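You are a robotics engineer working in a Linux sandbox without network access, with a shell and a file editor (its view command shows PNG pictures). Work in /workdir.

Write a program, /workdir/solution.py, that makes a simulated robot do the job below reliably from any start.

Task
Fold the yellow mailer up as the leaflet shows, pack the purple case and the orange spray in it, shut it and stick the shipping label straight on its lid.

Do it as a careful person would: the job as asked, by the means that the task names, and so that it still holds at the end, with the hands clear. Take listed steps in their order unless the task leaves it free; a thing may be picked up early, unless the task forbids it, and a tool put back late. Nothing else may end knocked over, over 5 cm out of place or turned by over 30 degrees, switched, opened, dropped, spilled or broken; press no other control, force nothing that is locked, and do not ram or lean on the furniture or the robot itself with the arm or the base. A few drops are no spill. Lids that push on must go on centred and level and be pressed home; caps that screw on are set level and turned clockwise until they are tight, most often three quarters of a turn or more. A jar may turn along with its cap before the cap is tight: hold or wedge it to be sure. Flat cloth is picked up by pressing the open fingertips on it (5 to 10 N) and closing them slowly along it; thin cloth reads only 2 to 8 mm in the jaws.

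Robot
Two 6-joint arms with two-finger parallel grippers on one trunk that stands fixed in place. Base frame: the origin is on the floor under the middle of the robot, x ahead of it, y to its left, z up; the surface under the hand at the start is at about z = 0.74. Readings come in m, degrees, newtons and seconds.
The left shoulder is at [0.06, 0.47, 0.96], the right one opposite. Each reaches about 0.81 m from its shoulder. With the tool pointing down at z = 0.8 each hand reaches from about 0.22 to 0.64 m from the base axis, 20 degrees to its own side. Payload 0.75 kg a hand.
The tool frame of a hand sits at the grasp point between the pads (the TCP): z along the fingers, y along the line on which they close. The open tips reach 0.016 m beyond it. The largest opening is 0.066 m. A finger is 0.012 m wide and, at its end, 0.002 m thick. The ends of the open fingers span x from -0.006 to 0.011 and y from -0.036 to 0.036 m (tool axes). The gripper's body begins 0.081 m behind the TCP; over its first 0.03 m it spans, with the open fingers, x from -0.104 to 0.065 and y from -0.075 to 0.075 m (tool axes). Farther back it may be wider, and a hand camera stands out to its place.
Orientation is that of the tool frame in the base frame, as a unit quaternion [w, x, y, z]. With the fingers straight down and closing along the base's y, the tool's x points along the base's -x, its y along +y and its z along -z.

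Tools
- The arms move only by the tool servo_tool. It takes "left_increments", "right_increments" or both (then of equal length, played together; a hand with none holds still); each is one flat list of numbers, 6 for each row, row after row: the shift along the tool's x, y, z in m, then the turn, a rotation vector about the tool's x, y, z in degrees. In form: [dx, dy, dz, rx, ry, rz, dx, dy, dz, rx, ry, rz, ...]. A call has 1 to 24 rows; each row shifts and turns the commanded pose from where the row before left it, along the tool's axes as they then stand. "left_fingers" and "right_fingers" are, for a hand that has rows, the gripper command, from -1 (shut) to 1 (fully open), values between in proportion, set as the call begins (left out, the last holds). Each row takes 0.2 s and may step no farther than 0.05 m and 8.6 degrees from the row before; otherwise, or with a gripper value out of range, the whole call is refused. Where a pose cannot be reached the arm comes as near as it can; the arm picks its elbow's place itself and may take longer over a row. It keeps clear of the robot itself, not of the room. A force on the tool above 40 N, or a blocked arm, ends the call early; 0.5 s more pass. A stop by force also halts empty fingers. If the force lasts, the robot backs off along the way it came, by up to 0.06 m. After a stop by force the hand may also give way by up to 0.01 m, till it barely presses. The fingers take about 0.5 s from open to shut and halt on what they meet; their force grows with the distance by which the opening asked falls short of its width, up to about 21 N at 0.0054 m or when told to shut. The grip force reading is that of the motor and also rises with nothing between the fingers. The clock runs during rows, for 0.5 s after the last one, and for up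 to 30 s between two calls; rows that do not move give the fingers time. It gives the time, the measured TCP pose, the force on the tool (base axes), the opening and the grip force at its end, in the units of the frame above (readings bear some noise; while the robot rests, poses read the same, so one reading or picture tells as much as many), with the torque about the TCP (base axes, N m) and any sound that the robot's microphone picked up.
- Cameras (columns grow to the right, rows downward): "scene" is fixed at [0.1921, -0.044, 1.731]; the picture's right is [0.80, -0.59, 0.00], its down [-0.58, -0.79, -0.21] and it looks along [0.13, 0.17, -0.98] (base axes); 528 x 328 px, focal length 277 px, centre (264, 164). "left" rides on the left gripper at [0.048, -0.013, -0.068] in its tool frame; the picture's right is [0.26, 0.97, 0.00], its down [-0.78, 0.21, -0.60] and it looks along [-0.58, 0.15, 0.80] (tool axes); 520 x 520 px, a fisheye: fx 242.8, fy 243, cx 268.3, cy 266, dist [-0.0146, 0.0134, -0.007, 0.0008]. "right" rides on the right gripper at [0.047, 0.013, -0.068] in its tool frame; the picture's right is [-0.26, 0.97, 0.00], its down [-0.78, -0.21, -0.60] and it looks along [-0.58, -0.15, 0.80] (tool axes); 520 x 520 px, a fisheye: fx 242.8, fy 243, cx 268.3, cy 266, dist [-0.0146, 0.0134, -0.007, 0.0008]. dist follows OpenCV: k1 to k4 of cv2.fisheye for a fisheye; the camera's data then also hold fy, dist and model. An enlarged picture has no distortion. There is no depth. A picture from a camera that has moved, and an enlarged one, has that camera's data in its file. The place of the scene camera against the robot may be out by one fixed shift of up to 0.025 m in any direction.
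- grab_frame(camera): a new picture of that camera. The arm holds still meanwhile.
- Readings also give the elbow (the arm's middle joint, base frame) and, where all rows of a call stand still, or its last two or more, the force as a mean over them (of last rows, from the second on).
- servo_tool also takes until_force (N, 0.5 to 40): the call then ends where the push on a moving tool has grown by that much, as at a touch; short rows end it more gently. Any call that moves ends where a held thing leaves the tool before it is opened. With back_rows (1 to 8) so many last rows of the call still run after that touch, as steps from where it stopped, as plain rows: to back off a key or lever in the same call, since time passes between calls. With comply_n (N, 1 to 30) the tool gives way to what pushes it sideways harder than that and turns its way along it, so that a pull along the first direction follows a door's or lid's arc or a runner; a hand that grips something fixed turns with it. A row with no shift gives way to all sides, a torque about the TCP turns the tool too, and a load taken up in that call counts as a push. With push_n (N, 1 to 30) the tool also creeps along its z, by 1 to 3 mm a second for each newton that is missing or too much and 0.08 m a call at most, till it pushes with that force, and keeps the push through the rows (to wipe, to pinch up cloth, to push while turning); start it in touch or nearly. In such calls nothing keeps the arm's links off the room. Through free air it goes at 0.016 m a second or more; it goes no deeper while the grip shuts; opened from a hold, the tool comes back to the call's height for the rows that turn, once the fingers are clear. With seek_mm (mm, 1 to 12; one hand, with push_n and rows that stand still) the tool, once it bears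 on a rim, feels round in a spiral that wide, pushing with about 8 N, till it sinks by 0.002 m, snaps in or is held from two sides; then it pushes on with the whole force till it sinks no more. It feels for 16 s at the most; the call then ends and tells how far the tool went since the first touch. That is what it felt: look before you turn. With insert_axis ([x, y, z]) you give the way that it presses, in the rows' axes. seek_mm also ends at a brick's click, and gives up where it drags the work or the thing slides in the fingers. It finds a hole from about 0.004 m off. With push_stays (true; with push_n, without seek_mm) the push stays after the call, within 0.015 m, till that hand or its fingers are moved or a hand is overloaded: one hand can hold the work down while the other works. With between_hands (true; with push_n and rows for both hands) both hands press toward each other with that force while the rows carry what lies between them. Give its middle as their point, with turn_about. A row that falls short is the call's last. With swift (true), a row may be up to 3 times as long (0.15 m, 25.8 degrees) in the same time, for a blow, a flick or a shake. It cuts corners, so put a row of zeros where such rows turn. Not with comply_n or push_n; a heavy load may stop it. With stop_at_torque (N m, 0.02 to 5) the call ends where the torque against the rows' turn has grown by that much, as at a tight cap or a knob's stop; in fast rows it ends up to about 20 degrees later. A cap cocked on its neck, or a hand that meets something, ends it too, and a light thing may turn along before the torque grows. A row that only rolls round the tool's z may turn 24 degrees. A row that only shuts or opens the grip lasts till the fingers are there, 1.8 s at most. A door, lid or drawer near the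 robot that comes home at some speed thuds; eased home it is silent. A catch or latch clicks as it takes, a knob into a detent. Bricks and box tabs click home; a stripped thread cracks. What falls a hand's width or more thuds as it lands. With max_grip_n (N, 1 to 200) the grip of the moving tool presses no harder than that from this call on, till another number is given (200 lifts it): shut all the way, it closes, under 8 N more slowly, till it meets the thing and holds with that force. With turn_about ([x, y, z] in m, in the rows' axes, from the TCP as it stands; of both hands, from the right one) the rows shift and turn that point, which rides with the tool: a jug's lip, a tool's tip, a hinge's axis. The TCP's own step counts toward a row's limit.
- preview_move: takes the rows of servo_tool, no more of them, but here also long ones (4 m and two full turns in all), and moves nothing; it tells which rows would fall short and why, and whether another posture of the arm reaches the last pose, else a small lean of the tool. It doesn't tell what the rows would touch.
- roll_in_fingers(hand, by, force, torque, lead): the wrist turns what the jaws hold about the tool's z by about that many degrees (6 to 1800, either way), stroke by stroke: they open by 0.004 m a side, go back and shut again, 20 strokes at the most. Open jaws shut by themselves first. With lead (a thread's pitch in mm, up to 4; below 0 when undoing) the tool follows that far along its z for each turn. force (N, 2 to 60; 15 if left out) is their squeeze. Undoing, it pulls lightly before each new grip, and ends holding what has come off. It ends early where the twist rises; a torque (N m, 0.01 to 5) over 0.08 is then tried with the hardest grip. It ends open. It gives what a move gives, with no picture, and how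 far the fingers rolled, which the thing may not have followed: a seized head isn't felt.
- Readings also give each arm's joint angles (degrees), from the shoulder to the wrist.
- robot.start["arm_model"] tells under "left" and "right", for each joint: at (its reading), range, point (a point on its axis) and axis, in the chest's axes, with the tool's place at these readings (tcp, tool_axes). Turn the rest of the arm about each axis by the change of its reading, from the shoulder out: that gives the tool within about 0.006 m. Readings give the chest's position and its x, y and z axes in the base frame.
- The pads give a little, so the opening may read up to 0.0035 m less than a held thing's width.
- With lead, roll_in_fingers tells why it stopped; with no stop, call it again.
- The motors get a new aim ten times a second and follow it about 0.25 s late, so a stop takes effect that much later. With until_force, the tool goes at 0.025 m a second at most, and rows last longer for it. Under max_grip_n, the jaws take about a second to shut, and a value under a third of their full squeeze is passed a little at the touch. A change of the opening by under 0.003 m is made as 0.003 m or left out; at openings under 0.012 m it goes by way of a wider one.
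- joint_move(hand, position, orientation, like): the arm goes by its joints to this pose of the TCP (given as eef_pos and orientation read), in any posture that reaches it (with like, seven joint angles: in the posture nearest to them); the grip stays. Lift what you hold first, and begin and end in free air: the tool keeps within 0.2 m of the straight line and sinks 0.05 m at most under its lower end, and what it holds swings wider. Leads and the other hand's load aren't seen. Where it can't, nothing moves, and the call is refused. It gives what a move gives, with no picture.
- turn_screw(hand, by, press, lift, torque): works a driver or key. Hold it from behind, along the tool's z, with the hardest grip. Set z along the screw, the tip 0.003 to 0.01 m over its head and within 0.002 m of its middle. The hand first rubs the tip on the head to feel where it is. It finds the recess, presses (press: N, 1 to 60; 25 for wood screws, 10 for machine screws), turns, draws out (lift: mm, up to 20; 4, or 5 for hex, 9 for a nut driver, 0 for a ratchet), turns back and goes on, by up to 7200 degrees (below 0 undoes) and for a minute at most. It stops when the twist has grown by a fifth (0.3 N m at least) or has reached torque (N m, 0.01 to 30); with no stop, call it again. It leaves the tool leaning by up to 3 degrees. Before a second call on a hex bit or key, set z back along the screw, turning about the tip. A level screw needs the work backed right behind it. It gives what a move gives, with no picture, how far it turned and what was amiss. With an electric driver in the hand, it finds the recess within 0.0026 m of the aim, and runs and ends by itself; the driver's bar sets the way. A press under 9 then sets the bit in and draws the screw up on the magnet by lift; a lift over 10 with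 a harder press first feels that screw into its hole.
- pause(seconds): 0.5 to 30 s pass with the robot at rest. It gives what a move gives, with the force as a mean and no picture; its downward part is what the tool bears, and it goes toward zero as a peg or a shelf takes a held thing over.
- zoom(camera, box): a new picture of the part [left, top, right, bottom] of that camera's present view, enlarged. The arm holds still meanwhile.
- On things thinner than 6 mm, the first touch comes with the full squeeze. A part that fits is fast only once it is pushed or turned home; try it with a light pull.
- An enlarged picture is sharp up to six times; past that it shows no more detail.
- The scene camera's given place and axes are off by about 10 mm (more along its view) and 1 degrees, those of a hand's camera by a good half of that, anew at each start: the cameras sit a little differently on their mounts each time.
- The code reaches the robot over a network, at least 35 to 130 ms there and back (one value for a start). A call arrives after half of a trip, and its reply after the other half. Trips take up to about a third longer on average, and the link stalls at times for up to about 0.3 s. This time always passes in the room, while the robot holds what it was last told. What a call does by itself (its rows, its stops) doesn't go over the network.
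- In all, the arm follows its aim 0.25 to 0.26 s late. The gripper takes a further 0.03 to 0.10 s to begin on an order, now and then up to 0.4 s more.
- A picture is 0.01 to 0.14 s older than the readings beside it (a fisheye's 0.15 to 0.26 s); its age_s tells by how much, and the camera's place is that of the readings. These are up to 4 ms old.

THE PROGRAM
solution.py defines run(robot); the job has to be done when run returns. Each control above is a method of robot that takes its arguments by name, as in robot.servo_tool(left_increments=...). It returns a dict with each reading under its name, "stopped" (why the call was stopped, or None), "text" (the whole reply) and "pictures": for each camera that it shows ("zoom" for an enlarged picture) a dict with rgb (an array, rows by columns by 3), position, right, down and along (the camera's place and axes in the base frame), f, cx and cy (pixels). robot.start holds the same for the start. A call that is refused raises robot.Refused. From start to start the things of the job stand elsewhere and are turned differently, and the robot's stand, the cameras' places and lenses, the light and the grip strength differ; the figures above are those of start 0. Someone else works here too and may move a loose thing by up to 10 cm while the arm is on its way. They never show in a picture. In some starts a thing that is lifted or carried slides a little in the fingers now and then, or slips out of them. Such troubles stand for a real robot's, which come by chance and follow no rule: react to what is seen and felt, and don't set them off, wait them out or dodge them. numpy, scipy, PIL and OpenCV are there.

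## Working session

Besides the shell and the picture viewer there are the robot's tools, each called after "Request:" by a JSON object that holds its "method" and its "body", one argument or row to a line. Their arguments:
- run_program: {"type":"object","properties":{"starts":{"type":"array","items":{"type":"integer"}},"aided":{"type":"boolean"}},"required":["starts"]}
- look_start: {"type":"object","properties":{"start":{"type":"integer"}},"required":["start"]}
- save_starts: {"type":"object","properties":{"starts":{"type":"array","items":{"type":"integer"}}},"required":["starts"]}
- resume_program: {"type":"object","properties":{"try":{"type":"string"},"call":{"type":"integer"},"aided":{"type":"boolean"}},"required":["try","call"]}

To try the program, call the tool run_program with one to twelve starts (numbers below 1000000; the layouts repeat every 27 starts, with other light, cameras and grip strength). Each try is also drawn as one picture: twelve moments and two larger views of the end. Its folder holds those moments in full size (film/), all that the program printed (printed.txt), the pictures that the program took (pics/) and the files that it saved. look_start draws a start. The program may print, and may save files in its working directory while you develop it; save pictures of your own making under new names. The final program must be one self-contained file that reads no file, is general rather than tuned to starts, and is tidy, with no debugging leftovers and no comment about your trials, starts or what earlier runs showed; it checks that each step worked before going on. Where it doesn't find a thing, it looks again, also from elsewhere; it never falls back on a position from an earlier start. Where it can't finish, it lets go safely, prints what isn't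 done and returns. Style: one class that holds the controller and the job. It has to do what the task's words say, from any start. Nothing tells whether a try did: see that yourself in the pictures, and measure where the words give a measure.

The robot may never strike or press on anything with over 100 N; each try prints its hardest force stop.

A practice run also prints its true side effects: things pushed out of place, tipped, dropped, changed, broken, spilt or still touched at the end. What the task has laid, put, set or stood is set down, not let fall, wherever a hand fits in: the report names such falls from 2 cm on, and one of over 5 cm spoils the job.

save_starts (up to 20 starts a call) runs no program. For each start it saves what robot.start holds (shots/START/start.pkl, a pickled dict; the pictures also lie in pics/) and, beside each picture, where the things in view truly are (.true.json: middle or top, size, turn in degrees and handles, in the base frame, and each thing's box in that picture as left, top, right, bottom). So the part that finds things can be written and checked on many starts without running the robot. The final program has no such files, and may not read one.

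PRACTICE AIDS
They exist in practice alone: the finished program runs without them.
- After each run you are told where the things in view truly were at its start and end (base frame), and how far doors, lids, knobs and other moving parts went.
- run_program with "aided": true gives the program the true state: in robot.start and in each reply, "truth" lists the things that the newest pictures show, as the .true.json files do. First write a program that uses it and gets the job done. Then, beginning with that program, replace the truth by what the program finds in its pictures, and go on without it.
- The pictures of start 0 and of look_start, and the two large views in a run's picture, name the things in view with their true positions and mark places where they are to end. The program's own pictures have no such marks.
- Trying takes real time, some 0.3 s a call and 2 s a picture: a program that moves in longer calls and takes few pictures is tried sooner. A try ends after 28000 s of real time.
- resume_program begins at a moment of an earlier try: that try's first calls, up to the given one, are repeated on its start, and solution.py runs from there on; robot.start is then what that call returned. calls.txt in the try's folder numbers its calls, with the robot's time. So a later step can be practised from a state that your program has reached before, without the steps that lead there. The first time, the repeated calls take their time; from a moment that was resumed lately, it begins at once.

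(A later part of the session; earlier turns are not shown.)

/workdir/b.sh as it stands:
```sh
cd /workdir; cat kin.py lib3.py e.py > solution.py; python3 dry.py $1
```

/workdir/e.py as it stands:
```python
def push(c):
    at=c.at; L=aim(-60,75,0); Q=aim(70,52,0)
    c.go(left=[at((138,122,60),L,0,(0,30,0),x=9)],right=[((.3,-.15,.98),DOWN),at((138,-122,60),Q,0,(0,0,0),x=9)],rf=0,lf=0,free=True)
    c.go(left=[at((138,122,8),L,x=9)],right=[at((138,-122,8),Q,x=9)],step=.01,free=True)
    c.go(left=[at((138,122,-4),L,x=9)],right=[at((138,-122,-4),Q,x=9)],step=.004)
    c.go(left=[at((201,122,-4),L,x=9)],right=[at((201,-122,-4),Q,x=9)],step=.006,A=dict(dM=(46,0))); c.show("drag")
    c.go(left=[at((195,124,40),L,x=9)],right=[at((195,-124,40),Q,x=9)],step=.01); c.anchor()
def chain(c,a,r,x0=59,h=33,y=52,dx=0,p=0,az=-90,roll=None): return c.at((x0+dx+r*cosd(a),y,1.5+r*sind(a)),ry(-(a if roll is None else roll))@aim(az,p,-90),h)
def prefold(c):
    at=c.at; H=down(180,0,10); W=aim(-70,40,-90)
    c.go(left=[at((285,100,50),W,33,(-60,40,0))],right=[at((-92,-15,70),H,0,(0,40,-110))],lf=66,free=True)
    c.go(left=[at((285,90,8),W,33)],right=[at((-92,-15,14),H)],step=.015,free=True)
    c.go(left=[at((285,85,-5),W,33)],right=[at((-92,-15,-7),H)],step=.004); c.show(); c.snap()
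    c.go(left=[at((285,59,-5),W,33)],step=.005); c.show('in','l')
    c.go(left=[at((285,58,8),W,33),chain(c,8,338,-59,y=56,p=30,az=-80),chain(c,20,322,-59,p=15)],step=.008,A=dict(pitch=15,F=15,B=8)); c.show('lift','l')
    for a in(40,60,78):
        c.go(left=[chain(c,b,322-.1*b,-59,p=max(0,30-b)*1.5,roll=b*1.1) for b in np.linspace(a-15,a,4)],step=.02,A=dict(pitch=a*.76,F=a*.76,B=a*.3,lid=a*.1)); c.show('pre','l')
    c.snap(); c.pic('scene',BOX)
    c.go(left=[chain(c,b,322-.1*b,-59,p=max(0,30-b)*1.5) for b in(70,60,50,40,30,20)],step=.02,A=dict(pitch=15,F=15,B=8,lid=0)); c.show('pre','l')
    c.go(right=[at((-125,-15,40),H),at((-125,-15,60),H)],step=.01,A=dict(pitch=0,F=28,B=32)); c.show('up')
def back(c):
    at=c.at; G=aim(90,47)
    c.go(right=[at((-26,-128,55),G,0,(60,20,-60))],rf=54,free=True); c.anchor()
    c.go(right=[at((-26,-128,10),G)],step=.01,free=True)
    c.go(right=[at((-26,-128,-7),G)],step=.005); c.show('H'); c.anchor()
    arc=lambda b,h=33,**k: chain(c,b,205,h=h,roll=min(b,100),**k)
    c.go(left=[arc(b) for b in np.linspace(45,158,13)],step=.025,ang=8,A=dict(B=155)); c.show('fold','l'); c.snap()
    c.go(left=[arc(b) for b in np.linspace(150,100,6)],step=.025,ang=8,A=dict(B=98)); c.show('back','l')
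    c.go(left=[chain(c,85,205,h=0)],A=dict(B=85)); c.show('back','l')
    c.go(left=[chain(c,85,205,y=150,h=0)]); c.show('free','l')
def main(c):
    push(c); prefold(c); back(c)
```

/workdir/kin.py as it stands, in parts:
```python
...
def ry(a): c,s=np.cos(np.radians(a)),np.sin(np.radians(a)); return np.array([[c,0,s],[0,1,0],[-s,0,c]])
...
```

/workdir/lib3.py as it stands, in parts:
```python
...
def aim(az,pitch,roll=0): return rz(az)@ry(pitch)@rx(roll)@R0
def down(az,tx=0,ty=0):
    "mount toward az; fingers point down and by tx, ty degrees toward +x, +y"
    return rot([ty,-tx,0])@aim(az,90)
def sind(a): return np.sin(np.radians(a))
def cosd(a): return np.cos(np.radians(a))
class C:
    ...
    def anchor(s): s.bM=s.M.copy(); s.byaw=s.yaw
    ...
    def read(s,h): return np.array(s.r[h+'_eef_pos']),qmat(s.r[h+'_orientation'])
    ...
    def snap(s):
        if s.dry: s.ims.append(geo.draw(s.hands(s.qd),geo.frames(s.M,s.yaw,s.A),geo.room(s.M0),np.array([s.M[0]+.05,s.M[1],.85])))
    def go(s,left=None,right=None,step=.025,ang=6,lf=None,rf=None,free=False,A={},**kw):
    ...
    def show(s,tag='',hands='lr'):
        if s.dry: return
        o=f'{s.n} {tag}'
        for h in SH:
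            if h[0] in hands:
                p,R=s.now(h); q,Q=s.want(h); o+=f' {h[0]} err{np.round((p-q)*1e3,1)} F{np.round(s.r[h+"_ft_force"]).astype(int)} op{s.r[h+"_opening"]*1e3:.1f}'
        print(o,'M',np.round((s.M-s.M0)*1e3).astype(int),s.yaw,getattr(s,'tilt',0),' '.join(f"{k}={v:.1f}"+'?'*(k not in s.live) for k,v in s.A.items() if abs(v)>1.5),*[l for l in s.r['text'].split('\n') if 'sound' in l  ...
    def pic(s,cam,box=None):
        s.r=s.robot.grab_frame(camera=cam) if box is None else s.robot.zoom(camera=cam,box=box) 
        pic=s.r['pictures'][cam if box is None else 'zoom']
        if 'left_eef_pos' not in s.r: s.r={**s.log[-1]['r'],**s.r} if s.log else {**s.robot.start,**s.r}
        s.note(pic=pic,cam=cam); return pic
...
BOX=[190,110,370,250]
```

```bash
cd /workdir && python3 - <<'E'
s=open('e.py').read()
s=s[:s.index('def prefold')]+'''def prefold(c):
    at=c.at; H=down(180,-5,5); W=aim(-70,40,-90)
    c.go(left=[at((285,100,50),W,33,(-60,40,0))],right=[at((-92,-15,70),H,0,(0,40,-110))],lf=66,free=True)
    c.go(left=[at((285,90,8),W,33)],right=[at((-92,-15,14),H)],step=.015,free=True)
    c.go(left=[at((285,85,-5),W,33)],right=[at((-92,-15,-5),H)],step=.004); c.show()
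    c.go(left=[at((285,59,-5),W,33)],step=.005); c.show('in','l')
    c.go(left=[at((285,58,8),W,33),chain(c,8,338,-59,y=56,p=30,az=-80),chain(c,20,322,-59,p=15)],step=.008,A=dict(pitch=15,F=15,B=8)); c.show('lift','l')
    for a in(40,60,78):
        c.go(left=[chain(c,b,322-.1*b,-59,p=max(0,30-b)*1.5,roll=b*1.1) for b in np.linspace(a-15,a,4)],step=.02,A=dict(pitch=a*.76,F=a*.76,B=a*.3,lid=a*.1)); c.show('pre','l')
    c.snap(); c.pic('scene',BOX)
    c.go(left=[chain(c,b,322-.1*b,-59,roll=b+5) for b in(70,60,50,40,26)],step=.02,A=dict(pitch=18,F=18,B=12,lid=0)); c.show('pre','l')
    c.go(left=[chain(c,26,319,-59,roll=31,h=0)],step=.01,lf=0); c.show('grip','l')
    c.go(right=[at((-92,-15,10),H),at((-135,-15,45),H),at((-135,-15,70),H)],step=.01,A=dict(F=28)); c.show('up')
    dx=380-c.bM[0]*1e3
    c.go(left=[chain(c,26,319,-59,roll=31,h=0,dx=dx)],step=.01,A=dict(dM=(dx,0))); c.show('drag','l')
    c.go(left=[chain(c,26,319,-59,roll=31,h=25,dx=dx)],step=.01,lf=66); c.show('open','l'); c.bM=c.bM+[dx*1e-3,0]
def back(c):
    at=c.at; G=aim(90,47)
    c.go(right=[at((-30,-135,65),G,0,(60,20,-60))],rf=50,free=True)
    c.go(right=[at((-30,-135,25),G)],step=.01,free=True)
    c.go(right=[at((-30,-135,-4),G)],step=.005,A=dict(pitch=0,B=43)); c.show('H'); c.anchor()
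    def arc(b,db=0):
        r=np.interp(b,[120,150],[205,125]); roll=np.interp(b,[0,85,120],[0,85,0]); p=np.interp(b,[115,150],[0,50])
        return at((59+r*cosd(b+db),52,1.5+r*sind(b+db)),ry(-roll)@aim(-90,p,-90),33)
    c.go(left=[arc(b) for b in np.linspace(45,85,5)],step=.025,ang=8,A=dict(B=83)); c.show('fold','l')
    c.go(left=[arc(b) for b in np.linspace(90,120,5)],step=.025,ang=8,A=dict(B=122)); c.show('fold','l'); c.snap()
    c.go(left=[arc(b) for b in np.linspace(125,158,7)],step=.025,ang=8,A=dict(B=156,lid=5)); c.show('fold','l'); c.snap()
    c.go(left=[arc(150),arc(150,-10),arc(150,-20),arc(135,-15),arc(125,-20),arc(120,-30),arc(120,-45)],step=.025,ang=8,A=dict(B=85,lid=0)); c.show('back','l')
    c.go(left=[at((130,170,200),aim(-90,0,-90),33)]); c.show('free','l')
def main(c):
    push(c); prefold(c); back(c)
'''
open('e.py','w').write(s)
E
sh b.sh
```

```text
1 J {'l': [-32, 26, 103, -14, 38, 35], 'r': [42, 35, 94, 47, 26, -65]} | 
3 J {'l': [-32, 32, 104, -16, 31, 37], 'r': [42, 41, 94, 60, 22, -79]} | 
4 J {'l': [-32, 34, 104, -16, 29, 38], 'r': [42, 43, 93, 63, 21, -82]} | l.f/board=-4 l.f/Lw=1 r.f/board=-4 r.f/Rw=3 l.f/table=4 r.f/table=4
5 J {'l': [-28, 41, 89, -15, 37, 40], 'r': [37, 50, 78, 49, 29, -70]} | r.f/Rw=-1
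6 J {'l': [-28, 35, 90, -14, 42, 39], 'r': [37, 44, 81, 44, 31, -65]} | 
7 J {'l': [-15, 53, 63, -62, 46, 0], 'r': [67, 49, 57, 8, 74, -113]} | 
8 J {'l': [-16, 58, 62, -65, 43, 3], 'r': [67, 53, 59, 8, 67, -114]} | 
9 J {'l': [-17, 60, 60, -65, 42, 4], 'r': [67, 55, 59, 8, 65, -114]} | l.f/board=-0 r.f/board=-6 r.f/F=-1 l.f/table=1 r.f/table=2
10 J {'l': [-19, 62, 56, -63, 41, 0]} | l.f/tuck=-1
11 J {'l': [-14, 50, 73, -92, 64, 51]} | 
12 J {'l': [-14, 37, 91, -103, 77, 83]} | 
13 J {'l': [-18, 17, 113, -106, 75, 107]} | 
14 J {'l': [-24, 0, 131, -111, 70, 130]} | r.cam/floor=3
16 J {'l': [-13, 52, 75, -102, 78, 69]} | 
17 J {'l': [-12, 58, 68, -101, 79, 68]} | l.cam/Lw=5
18 J {'r': [71, 45, 64, 8, 70, -109]} | 
19 J {'l': [-12, 65, 53, -99, 78, 60]} | 
20 J {'l': [-12, 59, 60, -100, 78, 62]} | 
21 J {'r': [42, 28, 110, 74, 34, -108]} | 
22 J {'r': [42, 34, 110, 83, 33, -118]} | r.f/Ro=-0 r.f/Rt=6
23 J {'r': [42, 38, 109, 89, 33, -126]} | r.f/Rt=-1 r.f/board=-8 r.f/Rfe=2 r.f/Ri=3 r.f/table=0
24 J {'l': [-18, 29, 113, -108, 78, 138]} | l.f/tuck=-1
25 J {'l': [-24, 15, 131, -110, 69, 57]} | 
26 J {'l': [-39, 21, 121, -76, 30, 23]} dql=12 | l.f/lid=-1 l.f/Lw=-0
27 J {'l': [-15, 32, 94, -97, 72, 36]} dql=12 | 
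28 J {'l': [0, 35, 95, -94, 89, 40]} | 
```

View /workdir/tmp/a.png

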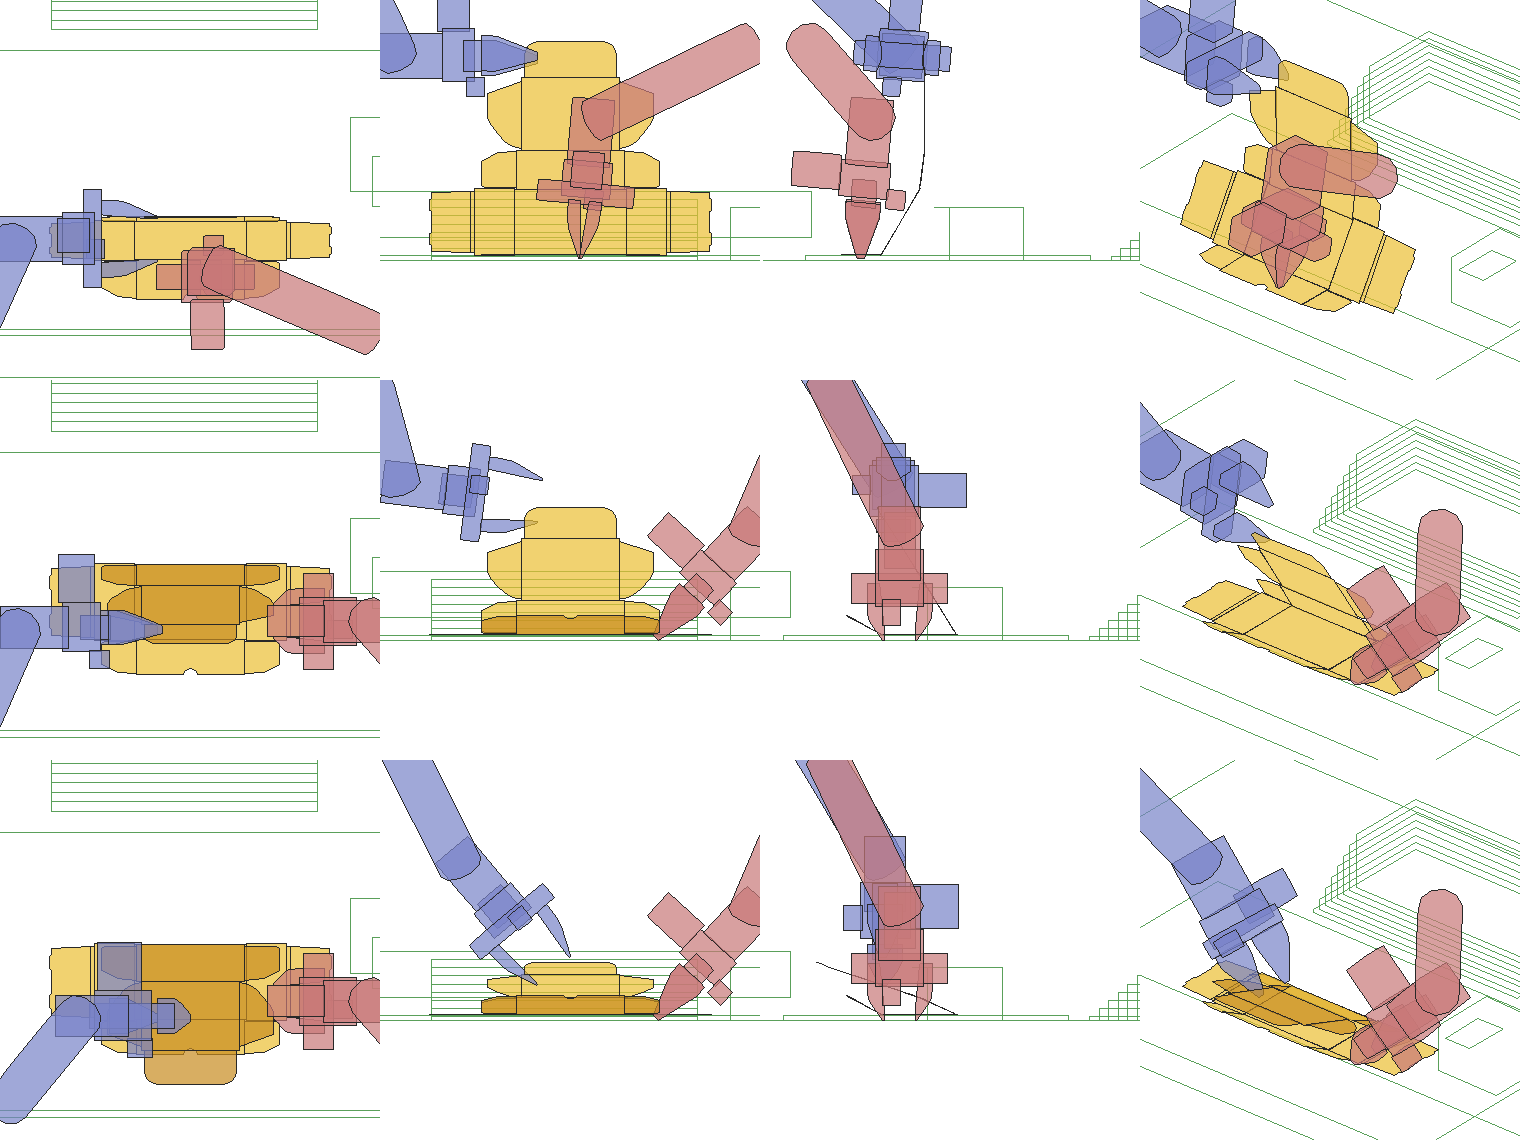

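Request:
{"method": "run_program", "body": {
  "starts": [0],
  "aided": true
}}

```text
start 0: the program ran to its end; ended at 43 s after 18 calls; force stops 0; side effects: order box flap is still touched; picture: runs/030_start0/film.png
truly, at the start (base frame, m): yellow mailer middle [0.3, 0.076, 0.749], turned -90.0 degrees; purple case middle [0.306, 0.376, 0.759], turned -174.0 degrees; yellow mailer inside top [0.304, 0.076, 0.751], turned -90.0 degrees; orange spray middle [0.539, 0.348, 0.765], turned -96.0 degrees; shipping label middle [0.41, -0.236, 0.823], turned -90.0 degrees; yellow mailer right back ear middle [0.389, -0.035, 0.749], turned to 0.0 degrees (shut 90.0, open 0.0); yellow mailer right outer wall middle [0.3, -0.044, 0.749], turned to 0.0 degrees (shut 90.0, open 0.0); yellow mailer right wall top middle [0.3, -0.079, 0.749], turned to -0.0 degrees (shut 90.0, open 0.0); yellow mailer right inner wall middle [0.3, -0.113, 0.749], turned to -0.0 degrees (shut 90.0, open 0.0); yellow mailer back wall middle [0.391, 0.076, 0.749], turned to -0.0 degrees (shut 90.0, open 0.0); packing board middle [0.392, 0.076, 0.744], turned -90.0 degrees; yellow mailer right lid wing middle [0.48, -0.024, 0.749], turned to 0.0 degrees (shut 90.0, open 0.0); yellow mailer right front ear middle [0.211, -0.035, 0.749], turned to -0.0 degrees (shut 90.0, open 0.0); yellow mailer lid middle [0.479, 0.076, 0.749], turned to 0.0 degrees (shut 90.0, open 0.0); yellow mailer front wall middle [0.21, 0.076, 0.749], turned to 0.0 degrees (shut 90.0, open 0.0); label feeder middle [0.453, -0.236, 0.785], turned -90.0 degrees
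truly, at the end (base frame, m): yellow mailer middle [0.342, 0.084, 0.774], turned -93.0 degrees; purple case middle [0.306, 0.376, 0.759], turned -174.0 degrees; yellow mailer inside top [0.345, 0.084, 0.777], turned -93.0 degrees; orange spray middle [0.539, 0.349, 0.765], turned -96.0 degrees; shipping label middle [0.41, -0.236, 0.823], turned -90.0 degrees; yellow mailer tuck flap middle [0.58, 0.074, 0.889], turned to 3.1 degrees (shut 90.0, open 0.0); yellow mailer left lid wing middle [0.509, 0.177, 0.85], turned to -0.1 degrees (shut 90.0, open 0.0); yellow mailer front wall middle [0.257, 0.088, 0.75], turned to 24.2 degrees (shut 90.0, open 0.0); yellow mailer lid middle [0.504, 0.077, 0.85], turned to 1.1 degrees (shut 90.0, open 0.0); yellow mailer right front ear middle [0.253, -0.023, 0.75], turned to 0.0 degrees (shut 90.0, open 0.0); yellow mailer left front ear middle [0.263, 0.199, 0.75], turned to 0.0 degrees (shut 90.0, open 0.0); yellow mailer left back ear middle [0.428, 0.192, 0.811], turned to 0.0 degrees (shut 90.0, open 0.0); yellow mailer right outer wall middle [0.336, -0.036, 0.774], turned to 0.6 degrees (shut 90.0, open 0.0); yellow mailer back wall middle [0.424, 0.08, 0.811], turned to 1.2 degrees (shut 90.0, open 0.0); yellow mailer right lid wing middle [0.5, -0.023, 0.85], turned to -0.0 degrees (shut 90.0, open 0.0); mailer leaflet middle [0.758, 0.076, 0.873], turned -92.0 degrees
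truly, parts that move: yellow mailer right back ear turns from 90 (shut) to 0 (open) degrees: 0 at the start, 0 to 0 on the way, 0 at the end; yellow mailer right outer wall turns from 90 (shut) to 0 (open) degrees: 0 at the start, 0 to 0.6 on the way, 0.6 at the end; yellow mailer right wall top turns from 90 (shut) to 0 (open) degrees: -0 at the start, -0 to -0 on the way, -0 at the end; yellow mailer right inner wall turns from 90 (shut) to 0 (open) degrees: -0 at the start, -0 to -0 on the way, -0 at the end; yellow mailer back wall turns from 90 (shut) to 0 (open) degrees: -0 at the start, -0 to 11.3 on the way, 1.2 at the end; yellow mailer right lid wing turns from 90 (shut) to 0 (open) degrees: 0 at the start, -0.1 to 0 on the way, -0 at the end; yellow mailer right front ear turns from 90 (shut) to 0 (open) degrees: -0 at the start, -0 to -0 on the way, 0 at the end; yellow mailer lid turns from 90 (shut) to 0 (open) degrees: 0 at the start, 0 to 8.7 on the way, 1.1 at the end
5 drag l err[ 0.8 -2.8  6.2] F[-14   6   8] op0.0 r err[-1.4  3.7  5.6] F[-14  -7   8] op0.0 M [46  6] -3.0 0 
9  l err[ 2.8 -2.5  3.8] F[2 0 4] op65.3 r err[1.2 0.1 6. ] F[-2 -9 12] op0.0 M [46  6] -3.0 0 
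10 in l err[ 2.2  3.1 -0.2] F[-18   9  10] op65.3 M [46  6] -3.0 0 
11 lift l err[ 0.5  2.  -5.7] F[19 -5 -8] op65.7 M [45  6] -3.0 12 lid=6.4 B=8.4 F=11.5
12 pre l err[ 1.4  0.6 -4.5] F[15 -3 -5] op65.7 M [39  7] -3.0 28 lid=8.7 B=11.3 F=28.0
13 pre l err[ 0.7  0.5 -2.7] F[12 -2 -4] op65.7 M [26  8] -3.0 49 lid=8.5 B=11.2 F=48.6
14 pre l err[ 1.2 -0.3 -2. ] F[11 -2 -2] op65.7 M [9 9] -2.0 68 lid=8.3 B=10.5 F=67.5
16 pre l err[-1.5  0.5 -1.4] F[-16   3   5] op65.3 M [41  8] -2.0 25 F=24.3
17 grip l err[-1.2 -0.3 -2.5] F[-17   3   6] op2.0 M [41  8] -3.0 24 B=25.5 F=23.7 tuck=3.1
18 up l err[-0.7 -0.1 -2.4] F[-15   3   5] op2.0 r err[ 1.5  0.6 -1.7] F[ 1 -3 -8] op0.0 M [42  8] -3.0 24 F=24.2 tuck=3.1
ERR unreachable left [0.6131 0.1201 0.8911] [-13.0176  68.154   44.2223 -94.2361  80.7849  54.819 ]
```

```bash
cd /workdir && python3 - <<'E'
s=open('e.py').read()
s=s.replace("""    dx=380-c.bM[0]*1e3
    c.go(left=[chain(c,26,319,-59,roll=31,h=0,dx=dx)],step=.01,A=dict(dM=(dx,0))); c.show('drag','l')
    c.go(left=[chain(c,26,319,-59,roll=31,h=25,dx=dx)],step=.01,lf=66); c.show('open','l'); c.bM=c.bM+[dx*1e-3,0]
""","""def drag(c):
    dx=380-c.bM[0]*1e3; c.byaw=0
    c.go(left=[chain(c,33,319,-59,roll=35,h=0,dx=dx)],step=.01,A=dict(dM=(dx,0),pitch=31,F=31,B=2)); c.show('drag','l')
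    c.go(left=[chain(c,33,319,-59,roll=35,h=28,dx=dx)],step=.01,lf=66); c.show('open','l'); c.bM=c.bM+[dx*1e-3,0]
""").replace("push(c); prefold(c); back(c)","drag(c); back(c)").replace("""    c.go(right=[at((-30,-135,25),G)],step=.01,free=True)
    c.go(right=[at((-30,-135,-4),G)],step=.005,A=dict(pitch=0,B=43))""","""    c.go(right=[at((-30,-135,30),G)],step=.01,free=True)
    c.go(right=[at((-30,-135,-4),G)],left=[chain(c,45,205,roll=45)],step=.005,A=dict(pitch=0,B=43,F=24))""")
open('e.py','w').write("RESUME=('030_start0',18)\n"+s)
E
sh b.sh; cat runs/030_start0/calls.txt | tail -3
```

```text
19 J {'l': [-11, 56, 64, -100, 79, 66]} | l.f/tuck=-1
20 J {'l': [-12, 51, 71, -100, 78, 67]} | 
21 J {'r': [42, 29, 109, 73, 34, -107]} | 
22 J {'r': [42, 34, 109, 81, 33, -116]} | r.f/Ro=-1 r.f/Rt=-1 r.f/Ri=-1
23 J {'l': [-12, 52, 75, -101, 79, 82], 'r': [42, 39, 108, 89, 32, -125]} | l.f/tuck=-1 r.f/board=-8 r.f/table=0
24 J {'l': [-16, 30, 111, -104, 80, 137]} | 
25 J {'l': [-21, 16, 129, -105, 72, 56]} | r.mount/Rw=4
26 J {'l': [-38, 20, 122, -75, 32, 26]} | l.f/lid=-1 l.f/Lw=0 r.f/Rbe=2
27 J {'l': [-15, 33, 92, -95, 75, 35]} | r.mount/Rw=4
28 J {'l': [1, 37, 90, -92, 91, 38]} | 
16 38.5 s servo_tool
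17 39.9 s servo_tool
18 42.8 s servo_tool
```

Request:
{"method": "resume_program", "body": {
  "try": "030_start0",
  "call": 18,
  "aided": true
}}

```text
start 0: the program crashed; ended at 60 s after 8 calls; force stops 0; side effects: order box right side is still touched; order box flap is still touched; picture: runs/031_start0/film.png
truly, at the start (base frame, m): yellow mailer middle [0.3, 0.076, 0.749], turned -90.0 degrees; purple case middle [0.306, 0.376, 0.759], turned -174.0 degrees; yellow mailer inside top [0.304, 0.076, 0.751], turned -90.0 degrees; orange spray middle [0.539, 0.348, 0.765], turned -96.0 degrees; shipping label middle [0.41, -0.236, 0.823], turned -90.0 degrees; yellow mailer right back ear middle [0.389, -0.035, 0.749], turned to 0.0 degrees (shut 90.0, open 0.0); yellow mailer right outer wall middle [0.3, -0.044, 0.749], turned to 0.0 degrees (shut 90.0, open 0.0); yellow mailer right wall top middle [0.3, -0.079, 0.749], turned to -0.0 degrees (shut 90.0, open 0.0); yellow mailer right inner wall middle [0.3, -0.113, 0.749], turned to -0.0 degrees (shut 90.0, open 0.0); yellow mailer back wall middle [0.391, 0.076, 0.749], turned to -0.0 degrees (shut 90.0, open 0.0); packing board middle [0.392, 0.076, 0.744], turned -90.0 degrees; yellow mailer right lid wing middle [0.48, -0.024, 0.749], turned to 0.0 degrees (shut 90.0, open 0.0); yellow mailer right front ear middle [0.211, -0.035, 0.749], turned to -0.0 degrees (shut 90.0, open 0.0); yellow mailer lid middle [0.479, 0.076, 0.749], turned to 0.0 degrees (shut 90.0, open 0.0); yellow mailer front wall middle [0.21, 0.076, 0.749], turned to 0.0 degrees (shut 90.0, open 0.0); label feeder middle [0.453, -0.236, 0.785], turned -90.0 degrees
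truly, at the end (base frame, m): yellow mailer middle [0.339, 0.094, 0.75], turned -74.0 degrees; purple case middle [0.306, 0.376, 0.759], turned -174.0 degrees; yellow mailer inside top [0.343, 0.095, 0.751], turned -74.0 degrees; orange spray middle [0.539, 0.349, 0.765], turned -96.0 degrees; shipping label middle [0.41, -0.236, 0.823], turned -90.0 degrees; yellow mailer right wall top middle [0.38, -0.055, 0.75], turned to 1.6 degrees (shut 90.0, open 0.0); yellow mailer right outer wall middle [0.371, -0.022, 0.749], turned to -0.1 degrees (shut 90.0, open 0.0); yellow mailer right inner wall middle [0.389, -0.088, 0.751], turned to 1.3 degrees (shut 90.0, open 0.0); yellow mailer tuck flap middle [0.304, 0.084, 0.932], turned to 1.2 degrees (shut 90.0, open 0.0); yellow mailer right front ear middle [0.287, -0.036, 0.765], turned to 1.2 degrees (shut 90.0, open 0.0); yellow mailer right back ear middle [0.415, 0.0, 0.778], turned to -1.4 degrees (shut 90.0, open 0.0); yellow mailer right lid wing middle [0.372, -0.001, 0.858], turned to -0.0 degrees (shut 90.0, open 0.0); yellow mailer left lid wing middle [0.317, 0.192, 0.858], turned to 1.2 degrees (shut 90.0, open 0.0); yellow mailer lid middle [0.345, 0.096, 0.858], turned to 7.0 degrees (shut 90.0, open 0.0); packing board middle [0.392, 0.076, 0.744], turned -90.0 degrees; yellow mailer front wall middle [0.256, 0.071, 0.765], turned to 29.4 degrees (shut 90.0, open 0.0)
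truly, parts that move: yellow mailer right back ear turns from 90 (shut) to 0 (open) degrees: 0 at the start, -1.7 to 0.2 on the way, -1.4 at the end; yellow mailer right outer wall turns from 90 (shut) to 0 (open) degrees: 0 at the start, -0.1 to 7.3 on the way, -0.1 at the end; yellow mailer right wall top turns from 90 (shut) to 0 (open) degrees: -0 at the start, -0 to 8 on the way, 1.6 at the end; yellow mailer right inner wall turns from 90 (shut) to 0 (open) degrees: -0 at the start, -0 to 1.9 on the way, 1.3 at the end; yellow mailer back wall turns from 90 (shut) to 0 (open) degrees: -0 at the start, -0 to 11.3 on the way, 1.2 at the end; yellow mailer right lid wing turns from 90 (shut) to 0 (open) degrees: 0 at the start, -0.1 to 0 on the way, -0 at the end; yellow mailer right front ear turns from 90 (shut) to 0 (open) degrees: -0 at the start, -0 to 2.2 on the way, 1.2 at the end; yellow mailer lid turns from 90 (shut) to 0 (open) degrees: 0 at the start, 0 to 12.1 on the way, 7 at the end
19 drag l err[-0.1  0.8 -5.1] F[20 -4 -7] op2.0 M [70  8] 1.0 30 F=28.0
20 open l err[ 1.   0.5 -4.1] F[18 -2 -7] op65.7 M [70  8] 1.0 30 F=29.3
23 H l err[ 0.3  1.9 -2.2] F[6 0 2] op66.0 r err[ 4.2  4.5 10.9] F[-10 -12  18] op49.8 M [59 10] 8.0 16 lid=12.1 B=21.3 Ro=7.3 Rt=8.0 F=29.4 Rfe=2.2 Ri=1.9
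24 fold l err[ 1.8  2.  -3.4] F[10 -1 -8] op66.0 M [42 17] 14.0 2 Rbe=-1.7 lid=11.0 B=71.4 Ro=2.1 Rt=1.6 F=29.4
25 fold l err[ 1.7  0.5 -1.4] F[ 8 -2 -8] op65.7 M [39 18] 15.0 0 lid=7.0 B=112.6 Rt=1.6 F=29.4
Traceback (most recent call last):
  File "solution.py", line 179, in run
    try: main(c)
         ~~~~^^^
  File "solution.py", line 223, in main
    drag(c); back(c)
             ~~~~^^^
  File "solution.py", line 219, in back
    c.go(left=[arc(b) for b in np.linspace(125,158,7)],step=.025,ang=8,A=dict(B=156,lid=5)); c.show('fold','l'); c.snap()
    ~~~~^^^^^^^^^^^^^^^^^^^^^^^^^^^^^^^^^^^^^^^^^^^^^^^^^^^^^^^^^^^^^^^^^^^^^^^^^^^^^^^^^^^
  File "solution.py", line 134, in go
    s.r=s.robot.servo_tool(**a,**kw); s.note()
        ~~~~~~~~~~~~~~~~~~^^^^^^^^^^
Refused: row 3 steps farther than a row can; nothing moved
```

```bash
cd /workdir && python3 - <<'E'
s=open('e.py').read()
s=s[s.index('def push'):s.index('def prefold')]+'''def prefold(c):
    at=c.at; H=down(180,-3,5); W=aim(-70,40,-90)
    c.go(left=[at((285,100,50),W,33,(-60,40,0))],right=[at((-97,-22,70),H,0,(0,40,-110))],lf=66,free=True)
    c.go(left=[at((285,90,8),W,33)],right=[at((-97,-22,14),H)],step=.015,free=True)
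    c.go(left=[at((285,85,-5),W,33)],right=[at((-97,-22,-5),H)],step=.004); c.show()
    c.go(left=[at((285,59,-5),W,33)],step=.005); c.show('in','l')
    low=chain(c,8,338,-59,y=56,p=30,az=-80)
    c.go(left=[at((285,58,8),W,33),low,chain(c,20,326,-59,p=15)],step=.008,A=dict(pitch=11,F=11,B=8,lid=6)); c.show('lift','l')
    arc=lambda b: chain(c,b,322,-59,p=max(0,30-b)*1.5,roll=b+5)
    c.go(left=[arc(b) for b in np.linspace(30,80,8)],step=.025,A=dict(pitch=70,F=70,B=11,lid=8)); c.show('pre','l')
    c.go(left=[arc(b) for b in(70,60,50,40,30,20)]+[chain(c,10,326,-59,y=56,p=30,az=-80)],step=.025,A=dict(pitch=9,F=9,B=2,lid=0)); c.show('pre','l')
def back1(c):
    at=c.at; H=down(180,0,5)
    c.go(right=[at((-97,-22,45),H),at((-42,-22,45),H),at((-42,-22,15),H)],step=.015,A=dict(F=24)); c.show('up')
    c.go(right=[at((-42,-22,-5),H)],step=.005,A=dict(pitch=0,B=15)); c.show('H'); c.anchor()
    c.go(left=[chain(c,b,205,p=max(0,45-b)) for b in np.linspace(25,108,10)],A=dict(B=100,lid=8)); c.show('fold','l')
    c.go(left=[chain(c,b,205) for b in(100,85,70,55)]+[chain(c,45,205,h=0)],A=dict(B=45,lid=0)); c.show('back','l')
    c.go(left=[chain(c,45,205,h=0,y=150)],right=[at((-42,-22,60),H)]); c.show('free','l')
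def shift(c):
    at=c.at; c.anchor(); G=aim(90,60); P=down(180,15)
    c.go(right=[at((0,-165,70),G,0,(60,20,-60))],rf=60,free=True)
    c.go(left=[at((20,60,150),P,0,(0,60,150)),at((25,0,30),P)],free=True)
    c.go(left=[at((35,0,6),P,x=9)],step=.008,free=True)
    dx=385-c.bM[0]*1e3; c.bM=c.bM+[dx*1e-3,0]; c.byaw=0
    c.go(left=[at((61,0,6),P,x=9)],step=.008,A=dict(dM=(dx,0))); c.show('shift','l')
    c.go(left=[at((30,0,30),P),at((10,60,150),P)]); c.anchor()
def back2(c):
    at=c.at; G=aim(90,60)
    c.go(right=[at((0,-165,15),G)],left=[(*chain(c,45,205,h=0,y=150),(-100,80,80))],free=True)
    c.go(right=[at((0,-165,-7),G)],left=[chain(c,45,205,h=0)],step=.01); c.show('H')
    def arc(b,db=0):
        r=np.interp(b,[120,150],[205,115]); roll=np.interp(b,[0,85,120],[0,85,0]); p=np.interp(b,[115,150],[0,50])
        return at((59+r*cosd(b+db),52,1.5+r*sind(b+db)),ry(-roll)@aim(-90,p,-90),33)
    c.go(left=[arc(b) for b in np.linspace(45,85,5)],A=dict(B=83)); c.show('fold','l')
    c.go(left=[arc(b) for b in np.linspace(90,120,5)],A=dict(B=122)); c.show('fold','l')
    c.go(left=[arc(b) for b in np.linspace(125,165,8)],A=dict(B=163,lid=5)); c.show('fold','l'); c.snap()
    c.go(left=[arc(150),arc(150,-10),arc(150,-20),arc(135,-15),arc(125,-20),arc(120,-30),arc(120,-45)],A=dict(B=85,lid=0)); c.show('back','l')
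    c.go(left=[at((130,170,200),aim(-90,0,-90),33)]); c.show('free','l')
def main(c):
    push(c); prefold(c); back1(c); shift(c); back2(c)
'''
open('e.py','w').write(s)
E
sh b.sh
```

```text
1 J {'l': [-32, 26, 103, -14, 38, 35], 'r': [42, 35, 94, 47, 26, -65]} | 
3 J {'l': [-32, 32, 104, -16, 31, 37], 'r': [42, 41, 94, 60, 22, -79]} | 
4 J {'l': [-32, 34, 104, -16, 29, 38], 'r': [42, 43, 93, 63, 21, -82]} | l.f/board=-4 l.f/Lw=1 r.f/board=-4 r.f/Rw=3 l.f/table=4 r.f/table=4
5 J {'l': [-28, 41, 89, -15, 37, 40], 'r': [37, 50, 78, 49, 29, -70]} | r.f/Rw=-1
6 J {'l': [-28, 35, 90, -14, 42, 39], 'r': [37, 44, 81, 44, 31, -65]} | 
7 J {'l': [-15, 53, 63, -62, 46, 0], 'r': [68, 46, 62, 6, 71, -112]} | 
8 J {'l': [-16, 58, 62, -65, 43, 3], 'r': [68, 51, 64, 6, 64, -113]} | 
9 J {'l': [-17, 60, 60, -65, 42, 4], 'r': [68, 53, 64, 6, 62, -113]} | l.f/board=-0 r.f/board=-5 r.f/F=-1 l.f/table=1 r.f/table=3 r.mount/platform=5
10 J {'l': [-19, 62, 56, -63, 41, 0]} | l.f/tuck=-1
11 J {'l': [-14, 50, 72, -92, 65, 50]} | 
12 J {'l': [-25, -3, 132, -110, 69, 128]} | r.cam/floor=-1
13 J {'l': [-17, 51, 72, -84, 47, 32]} | l.cam/Lw=5
14 J {'r': [64, 55, 56, 3, 67, -115]} | 
15 J {'r': [64, 57, 56, 3, 65, -116]} | r.f/floor=-1 r.f/board=-5 r.f/table=3
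ERR unreachable left [0.3092 0.128  0.9376] [ -26.3186   20.5841  137.0313 -114.8314   80.6407  178.8276]
```

```bash
cd /workdir && sed -i 's/chain(c,b,205,p=max(0,45-b)) for b in np.linspace(25,108,10)/chain(c,b,205,p=max(0,45-b),roll=min(b,85)) for b in np.linspace(25,108,10)/; s/chain(c,b,205) for b in(100,85,70,55)/chain(c,b,205) for b in(85,70,55)/' e.py && sh b.sh | tail -18
```

```text
13 J {'l': [-17, 51, 72, -84, 47, 32]} | l.cam/Lw=5
14 J {'r': [64, 55, 56, 3, 67, -115]} | 
15 J {'r': [64, 57, 56, 3, 65, -116]} | r.f/floor=-1 r.f/board=-5 r.f/table=3
16 J {'l': [-25, 19, 137, -118, 79, 154]} | r.arm/tuck=3
17 J {'l': [-13, 53, 77, -102, 79, 86]} | l.cam/Lw=5
18 J {'l': [-2, 51, 82, -95, 87, 88], 'r': [64, 51, 54, 3, 72, -115]} | 
19 J {'r': [43, 24, 108, 42, 35, -77]} | 
20 J {'l': [-57, 36, 91, 15, 45, 111]} | l.f/Lw=-1 l.rail/Lw=3
22 J {'l': [-56, 40, 91, 16, 42, 110]} | l.f/board=3 l.f/floor=0
23 J {'l': [-50, 46, 79, 13, 47, 119]} | l.f/B=0
24 J {'l': [-50, 19, 95, 11, 57, 123]} | 
25 J {'l': [-2, 58, 68, -95, 87, 81], 'r': [40, 35, 101, 47, 34, -86]} | l.rail/Lw=6 l.f/Lw=-1 l.f/lid=4
27 J {'l': [-12, 60, 62, -100, 78, 78], 'r': [40, 38, 101, 51, 32, -90]} | r.f/board=-10 r.f/Ri=-1 r.f/table=-2 r.f/Rt=2 r.body/feeder=-0 l.cam/Lw=5
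28 J {'l': [-17, 29, 112, -108, 78, 138]} | l.f/tuck=-1
29 J {'l': [-23, 16, 130, -110, 70, 57]} | r.mount/Rw=-1
30 J {'l': [-38, 24, 120, -79, 30, 27]} | l.f/lid=-1
31 J {'l': [-15, 33, 93, -97, 72, 35]} | r.mount/Rw=-1
32 J {'l': [0, 36, 94, -94, 89, 39]} | 
```

```bash
cd /workdir && sed -i 's/G=aim(90,60)/G=aim(82,47)/g; s/at((0,-165,/at((-27,-135,/g; s/rf=60/rf=50/; s/at((20,60,150),P,0,(0,60,150)),at((25,0,30),P)/at((0,150,170),P,0,(0,60,150)),at((10,0,100),P),at((25,0,30),P)/; s/left=\[(\*chain(c,45,205,h=0,y=150),(-100,80,80))\]/left=[(*chain(c,50,205,h=0,y=190),(-100,80,80)),chain(c,45,205,h=0,y=110)]/' e.py && sh b.sh | tail -15
```

```text
16 J {'l': [-25, 19, 137, -118, 79, 154]} | r.arm/tuck=3
17 J {'l': [-13, 53, 77, -102, 79, 86]} | l.cam/Lw=5
18 J {'l': [-2, 51, 82, -95, 87, 88], 'r': [64, 51, 54, 3, 72, -115]} | 
19 J {'r': [47, 23, 118, 87, 25, -111]} | 
20 J {'l': [-57, 36, 91, 15, 45, 111]} | l.f/Lw=-1
22 J {'l': [-56, 40, 91, 16, 42, 110]} | l.f/board=3 l.f/floor=0
23 J {'l': [-50, 46, 79, 13, 47, 119]} | l.f/B=0
24 J {'l': [-50, 19, 95, 11, 57, 123]} | 
25 J {'l': [-6, 58, 67, -97, 84, 80], 'r': [43, 35, 111, 95, 27, -123]} | l.f/Lw=4
27 J {'l': [-12, 60, 62, -100, 78, 78], 'r': [43, 38, 111, 101, 28, -130]} | r.f/board=-11 r.f/Ro=-1 r.f/Rt=-1 r.f/table=-3 r.f/Rfe=3 r.f/Ri=-1 l.cam/Lw=5
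28 J {'l': [-17, 29, 112, -108, 78, 138]} | l.f/tuck=-1
29 J {'l': [-23, 16, 130, -110, 70, 57]} | r.mount/Rw=5
30 J {'l': [-38, 24, 120, -79, 30, 27]} | l.f/lid=-1
31 J {'l': [-15, 33, 93, -97, 72, 35]} | r.mount/Rw=5
32 J {'l': [0, 36, 94, -94, 89, 39]} | 
```

```bash
cd /workdir && sed -i 's/c.go(left=\[chain(c,45,205,h=0,y=150)\]/c.go(left=[chain(c,45,205,h=0,y=160),chain(c,60,230,h=0,y=170,roll=45)]/' e.py && sh b.sh | sed -n '16,22p'
```

```text
17 J {'l': [-13, 53, 77, -102, 79, 86]} | l.cam/Lw=5
18 J {'l': [0, 40, 93, -94, 89, 88], 'r': [64, 51, 54, 3, 72, -115]} | 
19 J {'r': [47, 23, 118, 87, 25, -111]} | 
20 J {'l': [-57, 36, 91, 15, 45, 111]} | 
22 J {'l': [-56, 40, 91, 16, 42, 110]} | l.f/board=3 l.f/floor=0
23 J {'l': [-50, 46, 79, 13, 47, 119]} | l.f/B=0
24 J {'l': [-50, 19, 95, 11, 57, 123]} | 
```

Request:
{"method": "run_program", "body": {
  "starts": [0],
  "aided": true
}}

```text
start 0: the program crashed; ended at 50 s after 18 calls; force stops 0; side effects: order box is still touched; picture: runs/032_start0/film.png
truly, at the start (base frame, m): yellow mailer middle [0.3, 0.076, 0.749], turned -90.0 degrees; purple case middle [0.306, 0.376, 0.759], turned -174.0 degrees; yellow mailer inside top [0.304, 0.076, 0.751], turned -90.0 degrees; orange spray middle [0.539, 0.348, 0.765], turned -96.0 degrees; shipping label middle [0.41, -0.236, 0.823], turned -90.0 degrees; yellow mailer right back ear middle [0.389, -0.035, 0.749], turned to 0.0 degrees (shut 90.0, open 0.0); yellow mailer right outer wall middle [0.3, -0.044, 0.749], turned to 0.0 degrees (shut 90.0, open 0.0); yellow mailer right wall top middle [0.3, -0.079, 0.749], turned to -0.0 degrees (shut 90.0, open 0.0); yellow mailer right inner wall middle [0.3, -0.113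, 0.749], turned to -0.0 degrees (shut 90.0, open 0.0); yellow mailer back wall middle [0.391, 0.076, 0.749], turned to -0.0 degrees (shut 90.0, open 0.0); packing board middle [0.392, 0.076, 0.744], turned -90.0 degrees; yellow mailer right lid wing middle [0.48, -0.024, 0.749], turned to 0.0 degrees (shut 90.0, open 0.0); yellow mailer right front ear middle [0.211, -0.035, 0.749], turned to -0.0 degrees (shut 90.0, open 0.0); yellow mailer lid middle [0.479, 0.076, 0.749], turned to 0.0 degrees (shut 90.0, open 0.0); yellow mailer front wall middle [0.21, 0.076, 0.749], turned to 0.0 degrees (shut 90.0, open 0.0); label feeder middle [0.453, -0.236, 0.785], turned -90.0 degrees
truly, at the end (base frame, m): yellow mailer middle [0.348, 0.084, 0.749], turned -91.0 degrees; purple case middle [0.306, 0.376, 0.759], turned -174.0 degrees; yellow mailer inside top [0.352, 0.083, 0.751], turned -91.0 degrees; orange spray middle [0.539, 0.349, 0.765], turned -96.0 degrees; shipping label middle [0.41, -0.236, 0.823], turned -90.0 degrees; yellow mailer front wall middle [0.261, 0.086, 0.762], turned to 24.4 degrees (shut 90.0, open 0.0); yellow mailer tuck flap middle [0.557, 0.078, 0.891], turned to -0.4 degrees (shut 90.0, open 0.0); yellow mailer left lid wing middle [0.498, 0.18, 0.833], turned to -0.1 degrees (shut 90.0, open 0.0); packing board middle [0.392, 0.076, 0.744], turned -90.0 degrees; yellow mailer right front ear middle [0.259, -0.025, 0.762], turned to 0.1 degrees (shut 90.0, open 0.0); yellow mailer right outer wall middle [0.345, -0.036, 0.75], turned to 0.8 degrees (shut 90.0, open 0.0); yellow mailer lid middle [0.495, 0.08, 0.832], turned to 0.8 degrees (shut 90.0, open 0.0); yellow mailer back wall middle [0.431, 0.081, 0.771], turned to 42.9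 degrees (shut 90.0, open 0.0); yellow mailer right wall top middle [0.344, -0.071, 0.75], turned to -0.0 degrees (shut 90.0, open 0.0); yellow mailer left front ear middle [0.265, 0.197, 0.762], turned to 0.0 degrees (shut 90.0, open 0.0); yellow mailer left outer wall middle [0.351, 0.204, 0.75], turned to 0.3 degrees (shut 90.0, open 0.0)
truly, parts that move: yellow mailer right back ear turns from 90 (shut) to 0 (open) degrees: 0 at the start, 0 to 0 on the way, 0 at the end; yellow mailer right outer wall turns from 90 (shut) to 0 (open) degrees: 0 at the start, 0 to 1.1 on the way, 0.8 at the end; yellow mailer right wall top turns from 90 (shut) to 0 (open) degrees: -0 at the start, -0 to -0 on the way, -0 at the end; yellow mailer right inner wall turns from 90 (shut) to 0 (open) degrees: -0 at the start, -0 to -0 on the way, -0 at the end; yellow mailer back wall turns from 90 (shut) to 0 (open) degrees: -0 at the start, -0 to 101 on the way, 42.9 at the end; yellow mailer right lid wing turns from 90 (shut) to 0 (open) degrees: 0 at the start, -0.1 to 0 on the way, -0.1 at the end; yellow mailer right front ear turns from 90 (shut) to 0 (open) degrees: -0 at the start, -0 to 0.1 on the way, 0.1 at the end; yellow mailer lid turns from 90 (shut) to 0 (open) degrees: 0 at the start, 0 to 8.5 on the way, 0.8 at the end
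5 drag l err[ 0.7 -3.   6. ] F[-14   6   8] op0.0 r err[-4.2  5.1  5.2] F[-15  -8   9] op0.0 M [48  5] -2.0 0 
9  l err[ 1.8 -0.7  3.4] F[-18   7   9] op65.3 r err[1.9 0.6 5.9] F[ 0 -2 12] op0.0 M [48  5] -2.0 0 
10 in l err[ 2.5  3.4 -0.2] F[-17   9   8] op65.3 M [48  5] -2.0 0 
11 lift l err[ 0.7  1.5 -5.5] F[19 -5 -8] op65.7 M [47  5] -2.0 12 lid=6.5 B=20.3 F=11.3
12 pre l err[ 2.  -1.7 -2.1] F[11 -3 -3] op65.7 M [10  7] -2.0 70 lid=8.2 B=10.4 F=69.4
13 pre l err[-1.  -1.4 -2. ] F[-16   6   4] op65.3 M [46  6] -2.0 16 B=16.2 F=16.3
14 up l err[-0.5 -1.6 -2.5] F[-12   5   4] op65.7 r err[ 1.4 -0.5  0.4] F[1 5 4] op0.0 M [47  5] -2.0 11 F=24.4
15 H l err[-0.5 -1.5 -2.9] F[-11   4   4] op65.7 r err[2.4 0.2 7. ] F[-4 -6 12] op0.0 M [49  6] -2.0 4 lid=5.6 B=7.8 F=24.4
16 fold l err[ 3.2 -0.2  0. ] F[11 -3 -7] op66.0 M [48  7] -2.0 2 lid=8.5 B=101.0 F=24.4
17 back l err[-2.   0.1 -1.3] F[-14   2   5] op65.3 M [48  8] -1.0 0 B=42.9 F=24.4
Traceback (most recent call last):
  File "solution.py", line 179, in run
    try: main(c)
         ~~~~^^^
  File "solution.py", line 230, in main
    push(c); prefold(c); back1(c); shift(c); back2(c)
                         ~~~~~^^^
  File "solution.py", line 208, in back1
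    c.go(left=[chain(c,45,205,h=0,y=160),chain(c,60,230,h=0,y=170,roll=45)],right=[at((-42,-22,60),H)]); c.show('free','l')
    ~~~~^^^^^^^^^^^^^^^^^^^^^^^^^^^^^^^^^^^^^^^^^^^^^^^^^^^^^^^^^^^^^^^^^^^^^^^^^^^^^^^^^^^^^^^^^^^^^^^
  File "solution.py", line 134, in go
    s.r=s.robot.servo_tool(**a,**kw); s.note()
        ~~~~~~~~~~~~~~~~~~^^^^^^^^^^
Refused: row 1 steps farther than a row can; nothing moved
```

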